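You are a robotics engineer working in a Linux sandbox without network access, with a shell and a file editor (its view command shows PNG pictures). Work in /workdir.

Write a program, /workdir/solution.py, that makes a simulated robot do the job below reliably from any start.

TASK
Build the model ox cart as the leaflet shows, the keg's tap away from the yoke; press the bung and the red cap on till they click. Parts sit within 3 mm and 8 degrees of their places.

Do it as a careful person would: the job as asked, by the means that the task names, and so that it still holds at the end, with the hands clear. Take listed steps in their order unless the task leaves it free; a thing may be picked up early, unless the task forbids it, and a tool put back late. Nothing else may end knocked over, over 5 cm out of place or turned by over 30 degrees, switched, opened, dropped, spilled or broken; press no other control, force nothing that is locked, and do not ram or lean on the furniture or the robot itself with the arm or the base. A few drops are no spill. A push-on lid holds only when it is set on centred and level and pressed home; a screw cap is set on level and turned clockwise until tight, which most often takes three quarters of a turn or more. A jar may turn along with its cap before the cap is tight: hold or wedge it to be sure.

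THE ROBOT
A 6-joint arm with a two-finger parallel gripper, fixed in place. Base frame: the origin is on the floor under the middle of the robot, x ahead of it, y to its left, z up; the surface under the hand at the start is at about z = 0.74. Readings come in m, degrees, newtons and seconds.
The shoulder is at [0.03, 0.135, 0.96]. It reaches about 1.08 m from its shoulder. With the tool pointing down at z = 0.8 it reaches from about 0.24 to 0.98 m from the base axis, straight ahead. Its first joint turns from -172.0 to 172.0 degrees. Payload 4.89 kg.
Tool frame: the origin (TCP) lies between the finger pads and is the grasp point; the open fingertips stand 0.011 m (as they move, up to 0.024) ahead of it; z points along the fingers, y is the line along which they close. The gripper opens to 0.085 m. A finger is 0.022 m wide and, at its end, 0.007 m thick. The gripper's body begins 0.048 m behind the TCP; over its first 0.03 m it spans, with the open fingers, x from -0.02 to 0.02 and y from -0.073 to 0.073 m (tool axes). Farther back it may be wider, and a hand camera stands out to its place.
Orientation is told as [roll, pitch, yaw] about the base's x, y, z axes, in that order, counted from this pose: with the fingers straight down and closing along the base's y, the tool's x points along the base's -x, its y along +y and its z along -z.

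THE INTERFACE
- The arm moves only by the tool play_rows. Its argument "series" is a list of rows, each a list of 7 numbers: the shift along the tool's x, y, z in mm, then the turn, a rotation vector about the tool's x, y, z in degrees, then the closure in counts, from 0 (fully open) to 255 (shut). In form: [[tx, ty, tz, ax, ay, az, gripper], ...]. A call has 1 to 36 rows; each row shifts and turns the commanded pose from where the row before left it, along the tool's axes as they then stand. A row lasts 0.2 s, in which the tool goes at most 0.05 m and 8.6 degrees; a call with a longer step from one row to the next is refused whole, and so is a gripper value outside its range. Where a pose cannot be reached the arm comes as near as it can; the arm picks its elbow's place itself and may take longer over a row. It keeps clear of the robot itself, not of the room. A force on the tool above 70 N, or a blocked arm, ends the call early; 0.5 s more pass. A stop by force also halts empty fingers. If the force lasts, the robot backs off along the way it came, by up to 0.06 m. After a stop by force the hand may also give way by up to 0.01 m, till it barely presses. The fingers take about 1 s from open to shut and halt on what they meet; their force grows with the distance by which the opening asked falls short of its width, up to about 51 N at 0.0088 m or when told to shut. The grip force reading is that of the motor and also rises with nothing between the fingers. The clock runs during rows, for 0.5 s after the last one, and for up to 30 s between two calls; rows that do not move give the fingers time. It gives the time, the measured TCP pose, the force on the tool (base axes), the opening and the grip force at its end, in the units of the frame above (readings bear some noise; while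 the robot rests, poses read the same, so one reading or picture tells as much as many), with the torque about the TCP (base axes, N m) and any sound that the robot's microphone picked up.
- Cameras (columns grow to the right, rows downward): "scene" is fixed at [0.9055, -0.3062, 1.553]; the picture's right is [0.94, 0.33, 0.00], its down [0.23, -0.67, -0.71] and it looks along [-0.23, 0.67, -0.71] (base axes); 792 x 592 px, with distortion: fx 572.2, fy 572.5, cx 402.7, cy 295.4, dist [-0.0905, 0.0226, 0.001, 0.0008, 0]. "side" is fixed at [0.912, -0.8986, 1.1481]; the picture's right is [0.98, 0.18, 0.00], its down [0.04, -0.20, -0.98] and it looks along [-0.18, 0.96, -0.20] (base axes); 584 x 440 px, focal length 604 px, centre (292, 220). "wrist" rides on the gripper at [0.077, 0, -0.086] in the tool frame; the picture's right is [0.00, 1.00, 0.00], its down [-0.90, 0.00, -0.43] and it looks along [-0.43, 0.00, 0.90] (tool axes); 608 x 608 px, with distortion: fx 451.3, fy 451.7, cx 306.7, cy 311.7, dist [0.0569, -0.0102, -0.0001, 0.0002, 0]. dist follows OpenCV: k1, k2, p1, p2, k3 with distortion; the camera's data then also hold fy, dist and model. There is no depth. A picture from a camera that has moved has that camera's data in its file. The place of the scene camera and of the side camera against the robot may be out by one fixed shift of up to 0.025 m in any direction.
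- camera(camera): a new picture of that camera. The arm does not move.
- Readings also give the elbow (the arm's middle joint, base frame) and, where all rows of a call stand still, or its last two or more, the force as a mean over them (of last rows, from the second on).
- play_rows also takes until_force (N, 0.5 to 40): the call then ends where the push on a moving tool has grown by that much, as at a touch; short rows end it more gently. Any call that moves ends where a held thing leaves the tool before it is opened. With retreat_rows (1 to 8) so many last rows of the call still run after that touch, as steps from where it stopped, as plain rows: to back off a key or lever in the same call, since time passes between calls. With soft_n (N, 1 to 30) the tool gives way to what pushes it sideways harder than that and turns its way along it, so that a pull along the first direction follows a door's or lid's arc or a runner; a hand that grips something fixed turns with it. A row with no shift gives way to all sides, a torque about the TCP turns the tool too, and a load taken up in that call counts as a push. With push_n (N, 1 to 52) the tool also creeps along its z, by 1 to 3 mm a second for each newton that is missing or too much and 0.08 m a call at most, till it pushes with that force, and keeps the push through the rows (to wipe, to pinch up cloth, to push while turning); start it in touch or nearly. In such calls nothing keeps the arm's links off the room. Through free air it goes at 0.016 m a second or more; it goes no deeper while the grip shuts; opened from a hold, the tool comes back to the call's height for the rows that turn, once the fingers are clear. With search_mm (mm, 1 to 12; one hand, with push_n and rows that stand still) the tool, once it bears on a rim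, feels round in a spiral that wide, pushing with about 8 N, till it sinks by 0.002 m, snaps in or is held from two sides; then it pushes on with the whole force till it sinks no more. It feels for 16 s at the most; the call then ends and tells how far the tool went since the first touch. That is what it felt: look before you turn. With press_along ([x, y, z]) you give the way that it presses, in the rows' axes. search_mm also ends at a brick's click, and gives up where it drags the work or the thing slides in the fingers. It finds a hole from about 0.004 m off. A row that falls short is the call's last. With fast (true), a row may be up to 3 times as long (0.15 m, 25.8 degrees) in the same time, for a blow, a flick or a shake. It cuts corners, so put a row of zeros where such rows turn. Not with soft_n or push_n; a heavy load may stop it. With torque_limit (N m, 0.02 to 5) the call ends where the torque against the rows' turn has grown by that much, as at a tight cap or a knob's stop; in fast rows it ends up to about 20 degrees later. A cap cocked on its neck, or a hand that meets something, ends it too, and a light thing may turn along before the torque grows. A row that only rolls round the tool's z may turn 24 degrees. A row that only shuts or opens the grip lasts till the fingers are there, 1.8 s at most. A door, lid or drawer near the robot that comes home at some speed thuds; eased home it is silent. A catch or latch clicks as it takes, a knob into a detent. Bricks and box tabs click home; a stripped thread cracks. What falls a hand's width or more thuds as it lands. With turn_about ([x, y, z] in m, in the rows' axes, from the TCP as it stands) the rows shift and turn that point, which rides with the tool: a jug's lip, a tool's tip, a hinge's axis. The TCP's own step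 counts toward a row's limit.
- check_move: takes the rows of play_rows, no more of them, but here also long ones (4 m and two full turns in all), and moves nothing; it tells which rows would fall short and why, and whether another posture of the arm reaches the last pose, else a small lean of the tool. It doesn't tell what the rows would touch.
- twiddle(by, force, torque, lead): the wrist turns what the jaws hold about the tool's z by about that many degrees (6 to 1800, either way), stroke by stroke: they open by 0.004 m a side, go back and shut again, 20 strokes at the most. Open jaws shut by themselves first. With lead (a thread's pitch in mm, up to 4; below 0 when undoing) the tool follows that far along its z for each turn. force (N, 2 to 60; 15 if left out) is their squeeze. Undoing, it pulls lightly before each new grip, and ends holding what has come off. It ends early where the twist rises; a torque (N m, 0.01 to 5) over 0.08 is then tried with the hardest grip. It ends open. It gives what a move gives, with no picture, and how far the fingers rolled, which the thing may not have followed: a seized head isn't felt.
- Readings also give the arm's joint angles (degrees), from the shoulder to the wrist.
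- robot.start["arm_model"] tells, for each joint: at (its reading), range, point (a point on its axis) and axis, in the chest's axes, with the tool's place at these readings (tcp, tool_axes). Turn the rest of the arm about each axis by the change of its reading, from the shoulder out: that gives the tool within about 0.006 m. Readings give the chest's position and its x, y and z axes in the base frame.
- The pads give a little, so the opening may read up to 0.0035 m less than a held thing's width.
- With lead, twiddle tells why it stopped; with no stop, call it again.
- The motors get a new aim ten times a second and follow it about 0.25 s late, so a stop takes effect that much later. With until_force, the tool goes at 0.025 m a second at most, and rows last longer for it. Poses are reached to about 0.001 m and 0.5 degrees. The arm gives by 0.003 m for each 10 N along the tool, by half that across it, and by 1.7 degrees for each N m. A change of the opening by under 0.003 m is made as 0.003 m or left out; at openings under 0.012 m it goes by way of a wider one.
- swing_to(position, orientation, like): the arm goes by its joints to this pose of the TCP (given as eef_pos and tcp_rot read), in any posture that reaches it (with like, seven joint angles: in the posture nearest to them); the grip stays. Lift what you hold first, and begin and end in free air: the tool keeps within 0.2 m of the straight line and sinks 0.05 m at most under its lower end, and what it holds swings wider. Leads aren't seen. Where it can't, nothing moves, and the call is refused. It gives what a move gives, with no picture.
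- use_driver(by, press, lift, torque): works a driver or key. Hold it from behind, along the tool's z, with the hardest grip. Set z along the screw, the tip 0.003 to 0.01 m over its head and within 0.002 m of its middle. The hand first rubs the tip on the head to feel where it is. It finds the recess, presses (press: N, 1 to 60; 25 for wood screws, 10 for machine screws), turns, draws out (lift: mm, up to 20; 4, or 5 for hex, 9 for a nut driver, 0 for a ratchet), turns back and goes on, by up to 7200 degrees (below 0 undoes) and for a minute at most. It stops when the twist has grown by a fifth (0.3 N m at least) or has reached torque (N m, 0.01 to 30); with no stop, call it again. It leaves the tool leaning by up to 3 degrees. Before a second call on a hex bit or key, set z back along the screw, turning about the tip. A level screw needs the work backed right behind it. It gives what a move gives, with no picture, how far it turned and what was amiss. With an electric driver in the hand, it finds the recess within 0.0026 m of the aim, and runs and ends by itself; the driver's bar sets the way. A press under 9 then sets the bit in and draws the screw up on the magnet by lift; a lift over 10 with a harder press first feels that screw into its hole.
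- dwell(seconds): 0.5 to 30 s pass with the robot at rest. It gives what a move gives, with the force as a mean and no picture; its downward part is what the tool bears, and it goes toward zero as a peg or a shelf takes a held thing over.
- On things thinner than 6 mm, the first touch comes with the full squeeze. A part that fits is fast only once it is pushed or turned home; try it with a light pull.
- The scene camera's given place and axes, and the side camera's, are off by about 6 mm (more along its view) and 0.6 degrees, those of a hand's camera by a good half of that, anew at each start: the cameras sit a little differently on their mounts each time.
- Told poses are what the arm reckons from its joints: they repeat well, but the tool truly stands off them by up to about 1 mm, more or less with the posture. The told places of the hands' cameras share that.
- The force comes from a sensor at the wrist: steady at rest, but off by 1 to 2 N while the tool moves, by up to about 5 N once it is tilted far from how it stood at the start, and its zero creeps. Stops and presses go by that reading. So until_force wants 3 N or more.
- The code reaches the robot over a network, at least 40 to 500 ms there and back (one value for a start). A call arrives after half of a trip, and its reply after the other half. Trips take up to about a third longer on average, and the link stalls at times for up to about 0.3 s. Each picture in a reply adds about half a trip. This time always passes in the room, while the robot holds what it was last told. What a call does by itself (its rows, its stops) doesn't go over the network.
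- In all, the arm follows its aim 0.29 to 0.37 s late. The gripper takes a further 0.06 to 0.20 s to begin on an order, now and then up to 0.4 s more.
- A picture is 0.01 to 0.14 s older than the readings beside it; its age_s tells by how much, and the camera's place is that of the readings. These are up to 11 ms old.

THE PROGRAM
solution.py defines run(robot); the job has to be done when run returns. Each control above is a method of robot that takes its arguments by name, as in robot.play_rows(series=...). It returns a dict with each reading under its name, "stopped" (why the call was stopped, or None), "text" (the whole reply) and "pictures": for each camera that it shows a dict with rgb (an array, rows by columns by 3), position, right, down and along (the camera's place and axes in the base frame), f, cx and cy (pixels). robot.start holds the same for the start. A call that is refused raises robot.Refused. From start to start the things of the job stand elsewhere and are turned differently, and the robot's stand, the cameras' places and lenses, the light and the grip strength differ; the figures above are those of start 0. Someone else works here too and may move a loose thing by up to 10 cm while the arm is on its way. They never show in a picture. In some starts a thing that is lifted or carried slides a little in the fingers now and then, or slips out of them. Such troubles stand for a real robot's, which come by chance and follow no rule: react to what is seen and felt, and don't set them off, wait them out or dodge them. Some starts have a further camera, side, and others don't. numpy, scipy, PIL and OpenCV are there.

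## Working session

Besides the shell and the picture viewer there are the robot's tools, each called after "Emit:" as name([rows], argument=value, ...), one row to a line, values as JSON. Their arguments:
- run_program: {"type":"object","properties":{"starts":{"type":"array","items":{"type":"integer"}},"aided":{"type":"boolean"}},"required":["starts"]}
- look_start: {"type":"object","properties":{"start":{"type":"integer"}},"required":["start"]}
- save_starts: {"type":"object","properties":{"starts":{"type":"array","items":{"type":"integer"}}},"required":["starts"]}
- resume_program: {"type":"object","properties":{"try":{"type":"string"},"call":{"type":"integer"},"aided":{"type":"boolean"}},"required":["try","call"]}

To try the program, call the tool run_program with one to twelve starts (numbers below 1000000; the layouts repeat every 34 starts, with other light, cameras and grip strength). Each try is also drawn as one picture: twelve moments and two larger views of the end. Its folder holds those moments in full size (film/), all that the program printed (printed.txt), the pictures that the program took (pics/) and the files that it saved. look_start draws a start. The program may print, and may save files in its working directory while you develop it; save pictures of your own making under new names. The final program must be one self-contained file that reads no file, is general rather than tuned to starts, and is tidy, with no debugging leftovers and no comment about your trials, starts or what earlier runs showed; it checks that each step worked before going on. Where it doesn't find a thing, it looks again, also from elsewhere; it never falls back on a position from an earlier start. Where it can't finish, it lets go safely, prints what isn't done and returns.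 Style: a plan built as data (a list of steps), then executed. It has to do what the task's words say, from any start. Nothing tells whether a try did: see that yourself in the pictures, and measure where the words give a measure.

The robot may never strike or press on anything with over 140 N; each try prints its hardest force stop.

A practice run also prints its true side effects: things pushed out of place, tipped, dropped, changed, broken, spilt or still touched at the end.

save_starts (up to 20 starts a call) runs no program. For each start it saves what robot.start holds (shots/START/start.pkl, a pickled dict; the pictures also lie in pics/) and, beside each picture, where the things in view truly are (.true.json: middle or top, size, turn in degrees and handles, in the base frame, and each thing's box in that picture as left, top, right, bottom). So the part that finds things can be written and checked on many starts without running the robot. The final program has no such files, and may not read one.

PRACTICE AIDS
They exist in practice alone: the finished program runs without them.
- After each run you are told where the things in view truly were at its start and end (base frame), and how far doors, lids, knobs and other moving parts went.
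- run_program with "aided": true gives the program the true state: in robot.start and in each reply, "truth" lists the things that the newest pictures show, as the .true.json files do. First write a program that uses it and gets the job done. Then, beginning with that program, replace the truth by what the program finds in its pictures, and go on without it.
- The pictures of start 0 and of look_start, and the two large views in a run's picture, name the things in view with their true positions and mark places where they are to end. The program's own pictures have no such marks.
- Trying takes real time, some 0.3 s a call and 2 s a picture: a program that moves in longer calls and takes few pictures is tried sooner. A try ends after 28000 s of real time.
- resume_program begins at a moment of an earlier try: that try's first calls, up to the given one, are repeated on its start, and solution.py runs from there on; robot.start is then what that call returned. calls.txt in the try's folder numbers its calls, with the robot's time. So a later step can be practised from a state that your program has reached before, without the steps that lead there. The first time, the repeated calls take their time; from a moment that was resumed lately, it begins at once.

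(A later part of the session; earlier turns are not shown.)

```bash
cd /workdir && cat src/c_models.py src/d_view.py src/e_find.py
```

```text
# ---------------------------------------------------------------- the kit, its racks and the gripper

TABLE, REACH = 740.0, 1170.0
ACROSS = pose(R=np.c_[Y, Z, X])
STAKE_HOLES = [(x, y) for x in (-109, -45, 19) for y in (-41, 41)]
RACK_HOLES = [(x, y) for x in (-50, 0, 50) for y in (-25, 25)]


def frame_shape():
    s = Shape()
    s.box((-155, 155), (-100, 100), (0, 14.6), "dark")
    s.prism([(-130, -50), (39.5, -50), (62.5, -36.2), (86, -8.7), (86, 8.7), (62.5, 36.2), (39.5, 50), (-130, 50)],
            90, 104, "bed")
    s.box((86, 152.3), (-8.7, 8.7), (90, 104), "bed")
    s.box((130.4, 140.4), (-5, 5), (104, 115.6), "pale")
    s.lathe([(2.75, 115.6), (2.75, 125), (2, 126)], "pale", pose((135.4, 0, 0)))
    for hole in STAKE_HOLES:
        s.opening(circle(4.85, 16) + hole, 104)
    for x in (-73, -17):
        s.opening(rectangle(x - 5.5, x + 5.5, -14.5, 14.5), 104)
    for side in (-1, 1):
        s.lathe([(8, 50), (8, 102), (5.7, 105)], "pale", lying(side * Y, at=(-45, 0, 78)), 32)
        s.bore(3.1, side * 91.8, 0, 8, pose((-45, 0, 78), turn(Z, 90)))
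    s.lathe([(12.5, -50), (12.5, 50)], None, lying(Y, at=(-45, 0, 78)))
    s.lathe([(5.8, 14.6), (5.8, 90)], None, pose((105.5, 0, 0)))
    s.box((-65, -25), (-25, 25), (14.6, 90), seen=False)
    return s.done()


def wheel_rack_shape():
    s = Shape()
    s.box((-55, 55), (-60, 60), (0, 7), "blue")
    for y in (-49, -27, 27, 49):
        s.box((-50, 50), (y - 3.7, y + 3.7), (7, 27), "blue")
    return s.done()


def stake_rack_shape():
    s = Shape()
    s.box((-70, 140), (-45, 45), (0, 28), "blue")
    for y in (-25, 25):
        s.opening(circle(3.3, 12) + (110, y), 28)
    return s.done()


def board_shape():
    s = Shape()
    s.box((-215, 25), (-90, 90), (0, 18), "blue")
    for x in (-185, -135):
        s.opening(rectangle(x - 6, x + 6, -62.8, -33.2), 18)
    s.opening(circle(6.5, 16) + (-60, 50), 18)
    for y in (28.5, 71.5):
        s.box((-164.5, -105.5), (y - 3.5, y + 3.5), (18, 23), "blue")
    s.box((-9, 9), (-11, 11), (18, 52), "blue", seen=False)
    return s.done()


def leaflet_shape():
    s = Shape()
    s.box((-214, 214), (0, 315), (-1, 1), "white", pose((0, 0, 1), turn(X, 59)))
    s.box((-214, 214), (0, 190), (0, 2), "white")
    for x in (-140, 140):
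        s.prism([(0, 0), (190, 0), (103, 171)], x - 1, x + 1, None, ACROSS, seen=False)
    return s.done()


def hem_shape():
    """The white strip along which a leaflet's stand meets the table."""
    s = Shape()
    s.box((-214, 214), (0, 16), (0, 2), "white", seen=False)
    return s.done()


def wheel_shape():
    s = Shape()
    s.lathe([(58, -6), (58, 6)], "dark", n=64)
    s.lathe([(14, -15), (14, 15)], "bed")
    for side in (-1, 1):
        s.opening(circle(8.65), 15, lying(side * Z, Y))
    return s.done().repaint("iron", lambda x, y, z: np.hypot(x, y) > 55)


def peg_shape(head, shank, paint):
    s = Shape()
    s.lathe(head, paint)
    s.lathe(shank, paint, rings=[0])
    return s.done()


def saddle_shape():
    s = Shape()
    s.prism(mirrored([(29, 0), (29, 21), (26, 21), (13, 8)]), -7, 7, "pale", ACROSS)
    s.prism(mirrored([(11.5, -11), (14, -8.5), (14, 0)]), -4.8, 4.8, "pale", ACROSS)
    return s.done()


def keg_shape(body):
    s = Shape()
    half = [(28.5, 10), (27.8, 25), (27.4, 31.2), (25.9, 41), (25.3, 47.2), (23.9, 50.2)]
    s.lathe([(r, -x) for r, x in half[::-1]] + half, "oak" if body else None, lying(X), 48,
            [0, 1, 2, 3, 4, 7, 8, 9, 10, 11], body)
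    s.bore(6.25, 0, 0, 28.5, np.eye(4))
    s.lathe([(2.9, -71), (2.9, -50.2)], "brass", lying(X, at=(0, 0, -11.2)), 12, [])
    s.lathe([(4.4, -15), (4.4, -4)], "brass", pose((-60, 0, 0)), 12)
    s.box((-61, -59), (-7.4, 7.4), (-3.7, 3.9), "brass")
    s.lathe([(2.9, -21), (2.9, -11.2)], "brass", pose((-71, 0, 0)), 12, [0])
    return s.done().repaint("iron", lambda x, y, z: (np.abs(np.abs(np.abs(x) - 36) - 8) < 3) & (np.hypot(y, z) > 24))


def yoke_shape():
    s = Shape()
    s.prism(mirrored([(18, 0), (34, 4), (56, 4), (72, -1), (72, 13), (56, 18), (34, 18), (18, 14)]), -10, 10,
            "pale", ACROSS)
    s.opening(rectangle(-5.7, 5.7, -5.7, 5.7), 14)
    for y in (-61.2, -29, 29, 61.2):
        s.lathe([(2.2, -25), (2.2, 3)], "dark", pose((0, y, 0)), 12, [0])
    return s.done()


def cap_shape(whole):
    s = Shape()
    s.lathe([(9, 0), (9, 12), (8.2, 15.4), (5.8, 18.1), (2.3, 19.7), (0.5, 20)], "red", seen=whole)
    s.rim(np.c_[circle(3.3, 16), np.zeros(16)], -Z)
    return s.done()


def fingertip(opening):
    """How far the fingertips stand ahead of the TCP."""
    return np.sqrt(57.5 ** 2 - (opening / 2 - 5.7) ** 2) - 33.0


@functools.cache
def pads_shape(opening):
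    """The two finger pads, in the tool frame."""
    s = Shape()
    a = np.radians(np.arange(0, 91, 15))
    outline = mirrored([(11, -37.4), *np.c_[6 + 5 * np.cos(a), 5 * np.sin(a) - 5]])
    for side in (-1, 1):
        T = pose((0, side * opening / 2, fingertip(opening)), np.c_[side * X, Z, -side * Y])
        s.prism(outline, -6.5, -1.5, T=T)
        metal = len(s.lines)
        s.prism(outline, -1.5, 0, T=T)
        for line in s.lines[metal:]:
            line[:, 12] = 0
        s.box((-7, 7), (-40, -9), (-13.5, -5.5), T=T, seen=False)
        s.box((-7, 7), (-60, -38.4), (-30, -2), T=T, seen=False)
    return s.done()


@functools.cache
def hand_shape(opening, camera=True):
    """The room that the gripper takes up, in the tool frame."""
    s, w, t = Shape(), opening / 2, fingertip(opening)
    wide, back = 63 + 0.35 * min(w, 20), -63 - 0.55 * w
    linkage = [(0, -98), (42, -98), (wide, back - 9), (wide, back + 4), (w + 33, t - 50), (w + 2, t - 46), (0, -60)]
    for side in (-1, 1):
        T = pose(R=np.c_[side * Y, Z, side * X])
        s.box((w, w + 7.5), (t - 38, t), (-11, 11), T=T, seen=False)
        s.prism([(w + 6, t - 40), (w + 20, t - 40), (w + 14, t - 14), (w + 6, t - 6)], -9, 9, T=T, seen=False)
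        s.prism([(w, t - 60), (w + 35, t - 60), (w + 35, t - 46), (w + 20, t - 35), (w, t - 38)], -16, 16,
                T=T, seen=False)
        s.solid([(y, z, x) for x in (-21, 21) for y, z in linkage], T=T)
    if camera:
        s.lathe([(43, -200), (43, -96), (26, -66)], n=32, seen=False)
        s.solid([(x, y, z) for y in (-18, 18) for x, z in [(30, -124), (30, -100), (91, -77), (104, -108), (76, -121)]])
        s.box((-56, -20), (-21, 21), (-123, -78), seen=False)
    return s.done()


SHAPES = {
    "frame": frame_shape(), "wheel rack": wheel_rack_shape(), "stake rack": stake_rack_shape(),
    "board": board_shape(), "leaflet": leaflet_shape(), "hem": hem_shape(),
    "wheel": wheel_shape(), "saddle": saddle_shape(), "yoke": yoke_shape(),
    "keg": keg_shape(True), "fittings": keg_shape(False), "cap": cap_shape(True), "socket": cap_shape(False),
    "pin": peg_shape([(6.5, 0), (6.5, 18), (4.2, 20)], [(1.1, -22), (2.75, -18), (2.75, 0)], "brass"),
    "bung": peg_shape([(9, 0), (9, 15), (7, 17)], [(4.3, -8), (5.75, -6), (5.75, 0)], "dark"),
    "stake": peg_shape([(6.5, 0), (6, 71), (4.1, 75)], [(3, -12), (4.5, -10), (4.5, 0)], "pale"),
}

# Where the racks hold things upright.
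SEATS = {
    "wheel": [("wheel rack", lying(Y, at=(0, y, 65))) for y in (-38, 38)],
    "stake": [("stake rack", pose((x, y, 28))) for x, y in RACK_HOLES],
    "pin": [("stake rack", pose((110, y, 28))) for y in (-25, 25)],
    "saddle": [("board", pose((x, -48, 18))) for x in (-185, -135)],
    "bung": [("board", pose((-60, 50, 18)))],
    "yoke": [("board", pose((0, 0, 52)))],
}
RACKS = {"board": "yoke", "stake rack": "stake", "wheel rack": "wheel"}


def stocked(rack):
    """A rack together with the parts that come in it."""
    s = Shape()
    for shape, T in [(SHAPES[rack], np.eye(4))] + [(SHAPES[RACKS[rack]], T) for _, T in SEATS[RACKS[rack]]]:
        for solid, paint in zip(shape.solids, shape.paints):
            s.solid(solid, paint, T)
        s.line(T, *np.split(shape.edges[:, :12], 4, 1), shape.edges[:, 12])
    return s.done()


SHAPES.update({"full " + rack: stocked(rack) for rack in RACKS})


def resting(kind, *turns):
    """Poses in which a thing lies on level ground, with its middle over the origin."""
    shape = SHAPES[kind]
    return [pose(-R @ shape.middle * (1, 1, 0) - (shape.corners @ R[2]).min() * Z, R) for R in turns]


UPRIGHT, ON_SIDE, ON_END, ON_HEAD = np.eye(3), turn(Y, 90), turn(X, 90), turn(Y, 180)
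RESTS = {kind: resting(kind, *turns) for kind, turns in {
    **{kind: [UPRIGHT] for kind in SHAPES},
    "wheel": [UPRIGHT, ON_SIDE], "pin": [ON_SIDE], "bung": [ON_SIDE, ON_HEAD, UPRIGHT], "stake": [ON_SIDE],
    "cap": [UPRIGHT, ON_SIDE, ON_HEAD], "saddle": [UPRIGHT, ON_SIDE, ON_END, ON_HEAD],
    "yoke": [ON_SIDE, ON_END, ON_HEAD, UPRIGHT],
    "keg": [ON_SIDE] + [turn(X, roll) for roll in np.arange(0, 360, 22.5)]}.items()}
# How a part that has fallen may also stand, or lean on something.
ODD_RESTS = {kind: resting(kind, *[turn(Y, tilt) for tilt in tilts]) for kind, tilts in {
    "wheel": (20, 45, 70), "pin": (0, 45, 135, 180), "stake": (0, 30, 60, 120, 150, 180),
    "cap": (30, 55, 130, 155), "saddle": (45, 135), "yoke": (45, 135)}.items()}
AT_BUNG_HOLE = [pose(37 * Z),
                *[pose(28.5 * Z + 13 * heading(yaw), turn(Z, yaw)) @ RESTS["bung"][0] for yaw in (0, 180)]]
STEADY_RESTS = {kind: rests[:-1] if kind in ("bung", "cap", "yoke") else rests for kind, rests in RESTS.items()}


# ---------------------------------------------------------------- pictures and edge fitting

FINE = 32  # steps to a grey level in a view's image


def camera_pose(picture):
    R = Rotation.from_matrix(np.c_[picture["right"], picture["down"], picture["along"]]).as_matrix()
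    return pose(1000 * np.array(picture["position"]), R)


class View:
    """A picture freed of distortion, where it was taken from, and the shapes that ride with the camera and block it."""

    def __init__(self, picture, T, tool=None, blockers=()):
        self.T, self.tool, self.blockers = T, tool, list(blockers)
        rgb = np.asarray(picture["rgb"], np.uint8)
        self.size = np.array(rgb.shape[1::-1])
        lens = np.array([[picture["f"], 0, picture["cx"]], [0, picture.get("fy", picture["f"]), picture["cy"]], Z])
        bend = np.array(picture.get("dist", np.zeros(5)), float)
        self.lens = cv2.getOptimalNewCameraMatrix(lens, bend, self.size, 0)[0]
        maps = cv2.initUndistortRectifyMap(lens, bend, None, self.lens, self.size, cv2.CV_32FC1)
        rgb = cv2.remap(rgb, *maps, cv2.INTER_CUBIC, borderMode=cv2.BORDER_REPLICATE)
        self.image = cv2.GaussianBlur(rgb.astype(np.int16) * FINE, (0, 0), 0.6)
        self.focal, self.centre = np.diag(self.lens)[:2], self.lens[:2, 2]

    def code(self, uv=None):
        """The colours of some pixels, or of all, as numbers into a palette."""
        colours = self.image if uv is None else self.image[uv[..., 1], uv[..., 0]]
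        return colours // (4 * FINE) @ np.array([4096, 64, 1], np.int32)

    def slope(self):
        """The direction in which the brightness changes, shortened where it barely does."""
        grey = cv2.GaussianBlur(np.log(self.image @ np.full(3, 1 / 3 / FINE, np.float32) + 15), (0, 0), 1.5)
        dx, dy = cv2.Sobel(grey, cv2.CV_32F, 1, 0), cv2.Sobel(grey, cv2.CV_32F, 0, 1)
        return np.dstack([dx, dy]) / (np.hypot(dx, dy) + 0.3)[..., None]

    def project(self, points):
        c = (points - self.T[:3, 3]) @ self.T[:3, :3]
        return c[..., :2] / np.maximum(c[..., 2:], 1.0) * self.focal + self.centre

    def on_level(self, uv, z):
        xy = (np.asarray(uv, float) - self.centre) / self.focal
        way = np.concatenate([xy, np.ones(xy.shape[:-1] + (1,))], -1) @ self.T[:3, :3].T
        return self.T[:3, 3] + way * (z - self.T[2, 3]) / np.minimum(way[..., 2:], -0.02)

    def from_above(self, image, corner, cell, count):
        """The image laid onto a level square grid that begins at a corner."""
        H = self.lens @ self.T[:3, :3].T @ np.c_[cell * X, cell * Y, corner - self.T[:3, 3]]
        laid = cv2.warpPerspective(image, H, (count, count), flags=cv2.WARP_INVERSE_MAP + cv2.INTER_LINEAR)
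        if H[2, 2] + count * np.minimum(H[2, :2], 0).sum() < 0:
            laid[H[2, 0] * np.arange(count) < -H[2, 1] * np.arange(count)[:, None] - H[2, 2]] = 0
        return laid

    def inside(self, uv, margin=3):
        return np.all((uv > margin) & (uv < self.size - 1 - margin), -1)

    def sees(self, points, others=()):
        """Which points lie in the picture with nothing in front of them."""
        seen = self.inside(self.project(points))
        for shape, T in [*self.blockers, *others]:
            back = inv(T)
            seen[seen] = ~shape.hides(apply(back, points[seen]), apply(back, self.T[:3, 3]), 0.3)
        return seen

    def covered(self, things, paints=None):
        """A mask of the pixels that the things' solids cover, or only their solids of some paints."""
        mask = np.zeros(self.size[::-1], np.uint8)
        for shape, T in things:
            for solid, paint in zip(shape.solids, shape.paints):
                if paints is None or paint in paints:
                    uv = self.project(apply(T, solid)).clip(-2e4, 2e4)
                    cv2.fillConvexPoly(mask, cv2.convexHull(uv.astype(np.int32)), 1)
        return cv2.dilate(mask, np.ones((5, 5), np.uint8)) > 0


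def read(image, uv):
    uv = uv.astype(np.float32)
    return cv2.remap(image, uv[..., 0], uv[..., 1], cv2.INTER_LINEAR, borderMode=cv2.BORDER_REPLICATE)


class Trace:
    """The visible edges of a shape at a pose, as points of one view with the normals across them."""

    def __init__(self, shape, T, view, others=(), count=350):
        eye = apply(inv(T), view.T[:3, 3])
        pixel = np.linalg.norm(eye - shape.middle) / view.focal[0]
        self.slack = np.clip(0.45 / pixel, 1.0, 1.6)
        edge, t, outline = shape.samples(eye, max(2.0 * pixel, min(14 * shape.radius / count, 9 * pixel)))
        a, b = shape.edges[edge, :3], shape.edges[edge, 3:6]
        local = a + t[:, None] * (b - a)
        keep = view.sees(apply(T, local), others) if len(local) else np.zeros(0, bool)
        if keep.any():
            keep[keep] = ~shape.hides(local[keep], eye)
        self.view, self.edge, self.t, self.outline, self.local = view, edge[keep], t[keep], outline[keep], local[keep]
        points = apply(T, self.local)
        self.uv = view.project(points)
        along = unit(view.project(points + 0.1 * unit(b - a)[keep] @ T[:3, :3].T) - self.uv)
        self.normal = along[:, ::-1] * [1, -1]

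    def support(self, poses):
        """For each of many nearby poses, how much of these edges the picture would show."""
        points = self.local[::3] @ poses[:, :3, :3].transpose(0, 2, 1) + poses[:, None, :3, 3]
        return (dot(read(self.view.slope(), self.view.project(points)), self.normal[::3]) ** 2).sum(1)

    def search(self, reach):
        """For each point, the offset (px) of the best picture edge within reach, and its contrast."""
< truncated lines 335-388 >
...]
        for scale in (1.5, 1.0, 0.7):
            H, g = stiff.copy(), stiff @ offset(T, prior, pivot)
            for trace in traces:
                miss, weight, points, across = trace.errors(T, max(scale * reach, 1.3))
                J = gradient(points, across, apply(T, pivot))
                weight = weight / (0.5 * reach) ** 2
                H, g = H + J.T @ (J * weight[:, None]), g + J.T @ (weight * miss)
            step = np.linalg.solve(H, g)
            T = shifted(pivoted(T, from_rotvec(step[3:]), pivot), step[:3])
    return T


def agreement(shape, T, views, others=()):
    """The share of a shape's visible edges that the views show, and how many edge points were looked at."""
    traces = [Trace(shape, T, v, others).search(2) for v in views]
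    hits = [(np.abs(t.offset) < t.slack) * np.clip((t.contrast - 0.03) / 0.07, 0, 1) for t in traces]
    hits = np.concatenate([[], *hits])
    return (hits.mean() if len(hits) else 0.0), len(hits)


# ---------------------------------------------------------------- finding things

def tint(rgb):
    c = np.log(rgb + 6.0)
    return np.stack([c[..., 0] - c[..., 1], c[..., 1] - c[..., 2], c.mean(-1)], -1)


def palette_from(views):
    """For each pixel code, the chance of each paint. The commonest colour at table height is the table's."""
    tints = []
    for view in views:
        uv = np.mgrid[4:view.size[0]:8, 4:view.size[1]:8].reshape(2, -1).T
        reach = np.linalg.norm(view.on_level(uv, TABLE)[:, :2], axis=1)
        uv = uv[(reach > 550) & (reach < 900)]
        tints.append(tint(view.image[uv[:, 1], uv[:, 0]] / FINE))
    tints = np.concatenate(tints)
    table = np.median(tints, 0)
    for _ in range(12):
        weight = np.exp(-0.5 * (((tints - table) / (0.03, 0.03, 0.3)) ** 2).sum(1))
        table = weight @ tints / weight.sum()
    colours = tint(np.mgrid[2:256:4, 2:256:4, 2:256:4].reshape(3, -1).T) - table
    chances = np.zeros((len(colours), len(TINTS)), np.float32)
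    for number, paint in enumerate(PAINTS):
        for share, (mean, spread, (a, b, c)) in zip((2, 0.5) if paint == "table" else (1, 0.7), TINTS[paint]):
            C = np.outer(spread, spread) * np.array([[1, a, b], [a, 1, c], [b, c, 1]])
            far = (((colours - mean) @ np.linalg.inv(C)) * (colours - mean)).sum(1)
            chances[:, number] += share * (1 + far / 8) ** -5.5 / np.sqrt(np.linalg.det(C))
    chances /= chances.sum(1, keepdims=True) + 0.3
    browns = [PAINTS.index("bed"), PAINTS.index("dark")]
    chances[:, browns] += 0.6 * chances[:, browns[::-1]]
    chances[:, PAINTS.index("white")] = np.interp(colours[:, 1], (-0.4, -0.28, -0.16, -0.02), (0, 1, 1, 0))
    return chances


def shown_dots(shape, T, view, others):
    """Which of a shape's painted points a view shows."""
    points = apply(T, shape.dots + 0.5 * shape.normals)
    use = (unit(view.T[:3, 3] - points) * (shape.normals @ T[:3, :3].T)).sum(1) > 0.3
    use[use] = view.sees(points[use], [(shape, T), *others])
    return use


def paint_match(shape, poses, views, shown, palette):
    """For each pose, how well the colours in the views fit a shape's paints."""
    total = np.zeros(len(poses))
    for view, use in zip(views, shown):
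        points = shape.dots[use] @ poses[:, :3, :3].transpose(0, 2, 1) + poses[:, None, :3, 3]
        uv = (view.project(points) + 0.5).clip(0, view.size - 1).astype(int)
        total += palette[view.code(uv), shape.paint[use]].sum(1)
    return total / max(1, np.sum(shown))


def settle(shape, T, views, others, palette, spread, seed=0):
    """Moves a rough pose, by about the spread (mm, degrees), to where the colours fit best."""
    chance = np.random.default_rng(seed)
    for scale in (1.0, 0.5):
        shown = [shown_dots(shape, T, v, others) for v in views]
        centre, width = np.zeros(6), scale * np.array(spread, float)
        for _ in range(5):
            steps = centre + width * chance.standard_normal((48, 6))
            poses = np.tile(np.eye(4), (len(steps), 1, 1))
            poses[:, :3, :3] = Rotation.from_rotvec(steps[:, 3:], degrees=True).as_matrix() @ T[:3, :3]
            poses[:, :3, 3] = apply(T, shape.middle) + steps[:, :3] - poses[:, :3, :3] @ shape.middle
            value = paint_match(shape, poses, views, shown, palette) - 0.002 * ((steps / spread) ** 2).sum(1)
            best = steps[np.argsort(-value)[:8]]
            centre, width = best.mean(0), 0.7 * best.std(0) + 0.35 * width
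        T = shifted(pivoted(T, from_rotvec(centre[3:]), shape.middle), centre[:3])
    return T


def merit(shape, T, views, others, palette):
    """From 0 to 1: how surely the views show this shape at this pose."""
    share, count = agreement(shape, T, views, others)
    match = paint_match(shape, T[None], views, [shown_dots(shape, T, v, others) for v in views], palette)[0]
    return share * min(1.0, 0.15 + 1.3 * match) * count / (count + 8)


@functools.cache
def stencils(kind, fallen):
    """For each way to rest: its pose, points on top with their paints, and points just outside the outline."""
    shape, found = SHAPES[kind], []
    for rest in RESTS[kind][:2 if kind == "keg" else None] + ODD_RESTS.get(kind, []) * fallen:
        top = np.flatnonzero((shape.normals @ rest[2, :3] > 0.5)
                             & ~shape.hides(shape.dots + 0.5 * shape.normals, apply(inv(rest), 1e4 * Z)))
        top = top[np.linspace(0, len(top) - 1, min(len(top), 36)).astype(int)]
        corners = apply(rest, shape.corners)
        ring = (corners[:, None, :2] + circle(3 + shape.radius / 12, 8)).reshape(-1, 2)
        ring = ring[np.resize(ConvexHull(ring).vertices, len(ConvexHull(ring).vertices) + 1)]
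        walked = np.r_[0, np.cumsum(np.linalg.norm(np.diff(ring, axis=0), axis=1))]
        stops = np.linspace(0, walked[-1], 20, endpoint=False)
        halo = np.c_[(*(np.interp(stops, walked, c) for c in ring.T), np.full(20, min(12, corners[:, 2].mean())))]
        if kind == "hem":
            halo = np.repeat(halo[halo[:, 1] < 8], 2, 0)
        found.append((rest, apply(rest, shape.dots[top]), shape.paint[top], halo))
    return found


def footholds(xy, fixtures):
    """The level places at these points where something could lie: on the table or on top of a fixture."""
    found = []
    for level in (0, 7, 14.6, 18, 28, 104):
        points = np.c_[xy, np.full(len(xy), TABLE + level)]
        below, above = (gaps(points + dz * Z, fixtures, 2) for dz in (-3, 3.5))
        found.append(points[((below < 0) | (level == 0)) & (above > 0)])
    return np.concatenate(found)


def guesses(kind, views, others, fixtures, palette, centre, span, fallen=False):
    """Rough poses within span of a centre at which the views show a thing's paints, unexplained by other things.

    A thing that may have fallen is also looked for in odd poses.
    """
    shape = SHAPES[kind]
    paints = np.unique(shape.paint)
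    cell = np.clip(shape.radius / 20, 2, 5)
    count = int(2 * (span + 1.5 * shape.radius + 20) / cell)
    corner = centre[:2] - cell * count / 2
    tall = [(s, T) for s, T in others if not any(s is f for f, _ in fixtures)]
    images, chances = [], (150 * palette[:, paints]).astype(np.uint8)
    for view in views:
        seen = ~view.covered([*view.blockers, *tall])
        fresh = seen & ~view.covered(fixtures, [PAINTS[p] for p in paints])
        images.append(np.dstack([chances[view.code()] * fresh[..., None], seen * np.uint8(150)]))

    @functools.cache
    def layer(level):
        total = np.zeros((count, count, len(paints) + 1), np.uint16)
        for view, image in zip(views, images):
            total += view.from_above(image, np.r_[corner, TABLE + 6 * level], cell, count)
        mean = total[..., :-1] * (np.float32(150) / (total[..., -1:] + 60))
        return mean.astype(np.uint8).reshape(-1, len(paints)).T.copy()

    def rate(places, yaws):
        rates = np.zeros((len(yaws), len(places)), np.float32)
        cells = np.round((places[:, :2] - corner) / cell).astype(int) @ (1, count)
        steps = np.array([np.round((points @ turn(Z, yaw).T)[:, :2] / cell).astype(int) @ (1, count) for yaw in yaws])
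        for ground in np.unique(places[:, 2]):
            on = np.flatnonzero(places[:, 2] == ground)
            levels = np.round((points[:, 2] + ground - TABLE) / 6).astype(int)
            rates[:, on] = sum(np.float32(w / 150) * layer(level)[c].take(cells[on] + step[:, None], mode="clip")
                               for w, level, c, step in zip(weights, levels, channels, steps.T))
        return rates

    ticks = np.arange(-span, span + 1, 2 * cell)
    grid = np.stack(np.meshgrid(ticks, ticks), -1).reshape(-1, 2) + centre[:2]
    grid = grid[np.linalg.norm(grid - centre[:2], axis=1) <= span + cell]
    places = footholds(grid[np.linalg.norm(grid, axis=1) < REACH + shape.radius], fixtures)
    found = []
    for rest, dots, paint, halo in stencils(kind, fallen):
        points = np.r_[dots, halo]
        weights = np.r_[np.full(len(dots), 1 / len(dots)), np.full(len(halo), -0.7 / len(halo))]
        channels = np.searchsorted(paints, np.r_[paint, np.full(len(halo), np.bincount(paint).argmax())])
        inner, outer = np.sort(np.linalg.norm(halo[:, :2], axis=1))[[0, -1]]
        likely = places[rate(places, (0, 45, 90, 135)).max(0) > 0.03]
        yaws = np.arange(0, 360, 10.0)
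        rates = rate(likely, yaws)
        for _ in range(6):
            if not rates.size or rates.max() < 0.08:
                break
            i, j = np.unravel_index(rates.argmax(), rates.shape)
            close = np.linalg.norm(likely - likely[j], axis=1) < 0.7 * outer
            alike = np.abs((yaws - yaws[i] + 180) % 360 - 180) < (50 if outer > 1.2 * inner else 181)
            rates[np.ix_(alike, close)] = -1
            fine = likely[j] + cell * np.array([(x, y, 0) for x in range(-3, 4) for y in range(-3, 4)])
            turns = yaws[i] + np.arange(-8, 9, 2)
            finer = rate(fine, turns)
            i, j = np.unravel_index(finer.argmax(), finer.shape)
            found.append((finer.max(), pose(fine[j], turn(Z, turns[i])) @ rest))
    found.sort(key=lambda f: -f[0])
    return [T for value, T in found[:16 if fallen else 8] if value > 0.5 * found[0][0]]


def keg_turned_right(T, views, others, palette):
    """The keg's body looks alike all round and from both ends: its tap and bung hole tell how it lies."""
    trials = []
    for end, roll in itertools.product((0, 180), np.arange(0, 360, 15)):
        U = T @ pose(R=turn(Z, end) @ turn(X, roll))
        stiff = stiffness((0.3, 0.3, 0.3, 8, 0.3, 0.3), U[:3, :3])
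        U = fit(SHAPES["fittings"], U, views, stiff, others, (6, 3), None, 0 * X)
        trials.append((merit(SHAPES["fittings"], U, views, others, palette), U))
    return fit(SHAPES["keg"], max(trials, key=lambda t: t[0])[1], views, stiffness((2, 2, 2, 3, 3, 3)), others, (3, 2))


def best_outlined(shape, T, poses, views, others):
    """Of many poses near T, the one whose edges the views show best."""
    traces = [Trace(shape, T, view, others) for view in views]
    return poses[np.argmax(sum(t.support(poses) for t in traces if len(t.uv)))]


def outlines_on(fixture, kind, views):
    """Rough poses on top of a fixture, by edges alone: for a part that has the fixture's colour."""
    shape, T = fixture
    grid = np.mgrid[shape.lo[0]:shape.hi[0]:2.5, shape.lo[1]:shape.hi[1]:2.5, :1].reshape(3, -1).T
    places, found = footholds(apply(T, grid)[:, :2], [fixture]), []
    for level in set(places[:, 2]) - {TABLE}:
        on = places[places[:, 2] == level]
        for rest, yaw in itertools.product(RESTS[kind], range(0, 360, 20)):
            if abs(rest[2, 2]) < 0.5 or not yaw:
                poses = np.array([pose(place, turn(Z, yaw)) for place in on]) @ rest
                found.append(best_outlined(SHAPES[kind], pose(on.mean(0), turn(Z, yaw)) @ rest, poses, views, ()))
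    return found


def leaflet_at(hem, views, others, palette):
    """How well the views show a leaflet that stands at a hem, with its print or its back to the robot, and its pose."""
    shape, found = SHAPES["leaflet"], []
    steps = np.array([pose((x, y, 0), turn(Z, a))
                      for x in range(-90, 91, 5) for y in range(-18, 19, 4) for a in range(-3, 4)])
    strip = np.array([(x, y, 1.66 * y) for x in range(-200, 201, 8) for y in range(10, 60, 6)])
    for printed, side in ((True, np.eye(4)), (False, pose(190 * Y, turn(Z, 180)))):
        T = best_outlined(shape, hem @ side, hem @ steps @ side, views, others)
        T = fit(shape, T, views, stiffness((8, 8, 0.1, 0.02, 0.02, 3)), others)
        points = apply(T @ inv(side), strip)
        codes = np.concatenate([v.code(v.project(points[v.sees(points, others)]).astype(int)) for v in views])
        inked = palette[codes, PAINTS.index("dark")].sum() > 0.07 * len(codes)
        share, count = agreement(shape, T, views, others)
        found.append((share * count / (count + 60) - 0.2 * (inked != printed), T))
    return max(found, key=lambda f: f[0])


def best_fit(kind, starts, views, others, palette, possible):
    """The best of the possible poses that can be made of some rough ones, and its merit."""
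    shape, fixture = SHAPES[kind], SHAPES[kind].radius > 80

    def refined(T, spread, seed=None):
        near = [v for v in views if v.inside(v.project(apply(T, shape.middle)), -0.6 * shape.radius)]
        if seed is not None:
            T = settle(shape, T, near, others, palette, spread, seed)
        T = fit(shape, T, near, stiffness(np.maximum(spread, (0, 0, 1, 0, 0, 0))), others)
        return merit(shape, T, near, others, palette) * possible(T), T, near

    level = (8, 8, 0.1, 0.02, 0.02, 6) if fixture else (3, 3, 0.1, 0.5, 0.5, 8)
    seeds = [0] if fixture else [None, 0]
    trials = [refined(T, level, seed) for T in starts for seed in seeds]
    trials.sort(key=lambda t: -t[0])
    if not trials:
        return 0.0, None
    if fixture:
        steps = np.array([shifted(pivoted(np.eye(4), turn(Z, a), shape.middle), (x, y, 0))
                          for x in range(-18, 19, 3) for y in range(-18, 19, 3) for a in np.arange(-10.5, 11, 1.5)])
        trials += [refined(best_outlined(shape, T, T @ steps, near, others), level) for _, T, near in trials[:3]]
    else:
        for seed, (_, T, _) in enumerate([trials[0]] + trials[:4]):
            value, T, near = refined(T, (3, 3, 4, 10, 10, 8), seed or None)
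            trials.append((value - 0.03, T, near))
    if kind == "cap":
        # From above, a cap on its head has much the same outline as an upright one: its socket tells them apart.
        trials = [(value * (1 + 0.3 * agreement(SHAPES["socket"], T, near, others)[0]), T, near)
                  for value, T, near in trials]
    value, T, near = max(trials, key=lambda t: t[0])
    if kind == "keg" and value > 0.3:
        T = keg_turned_right(T, near, others, palette)
        value = merit(shape, T, near, others, palette)
    return value, T
```

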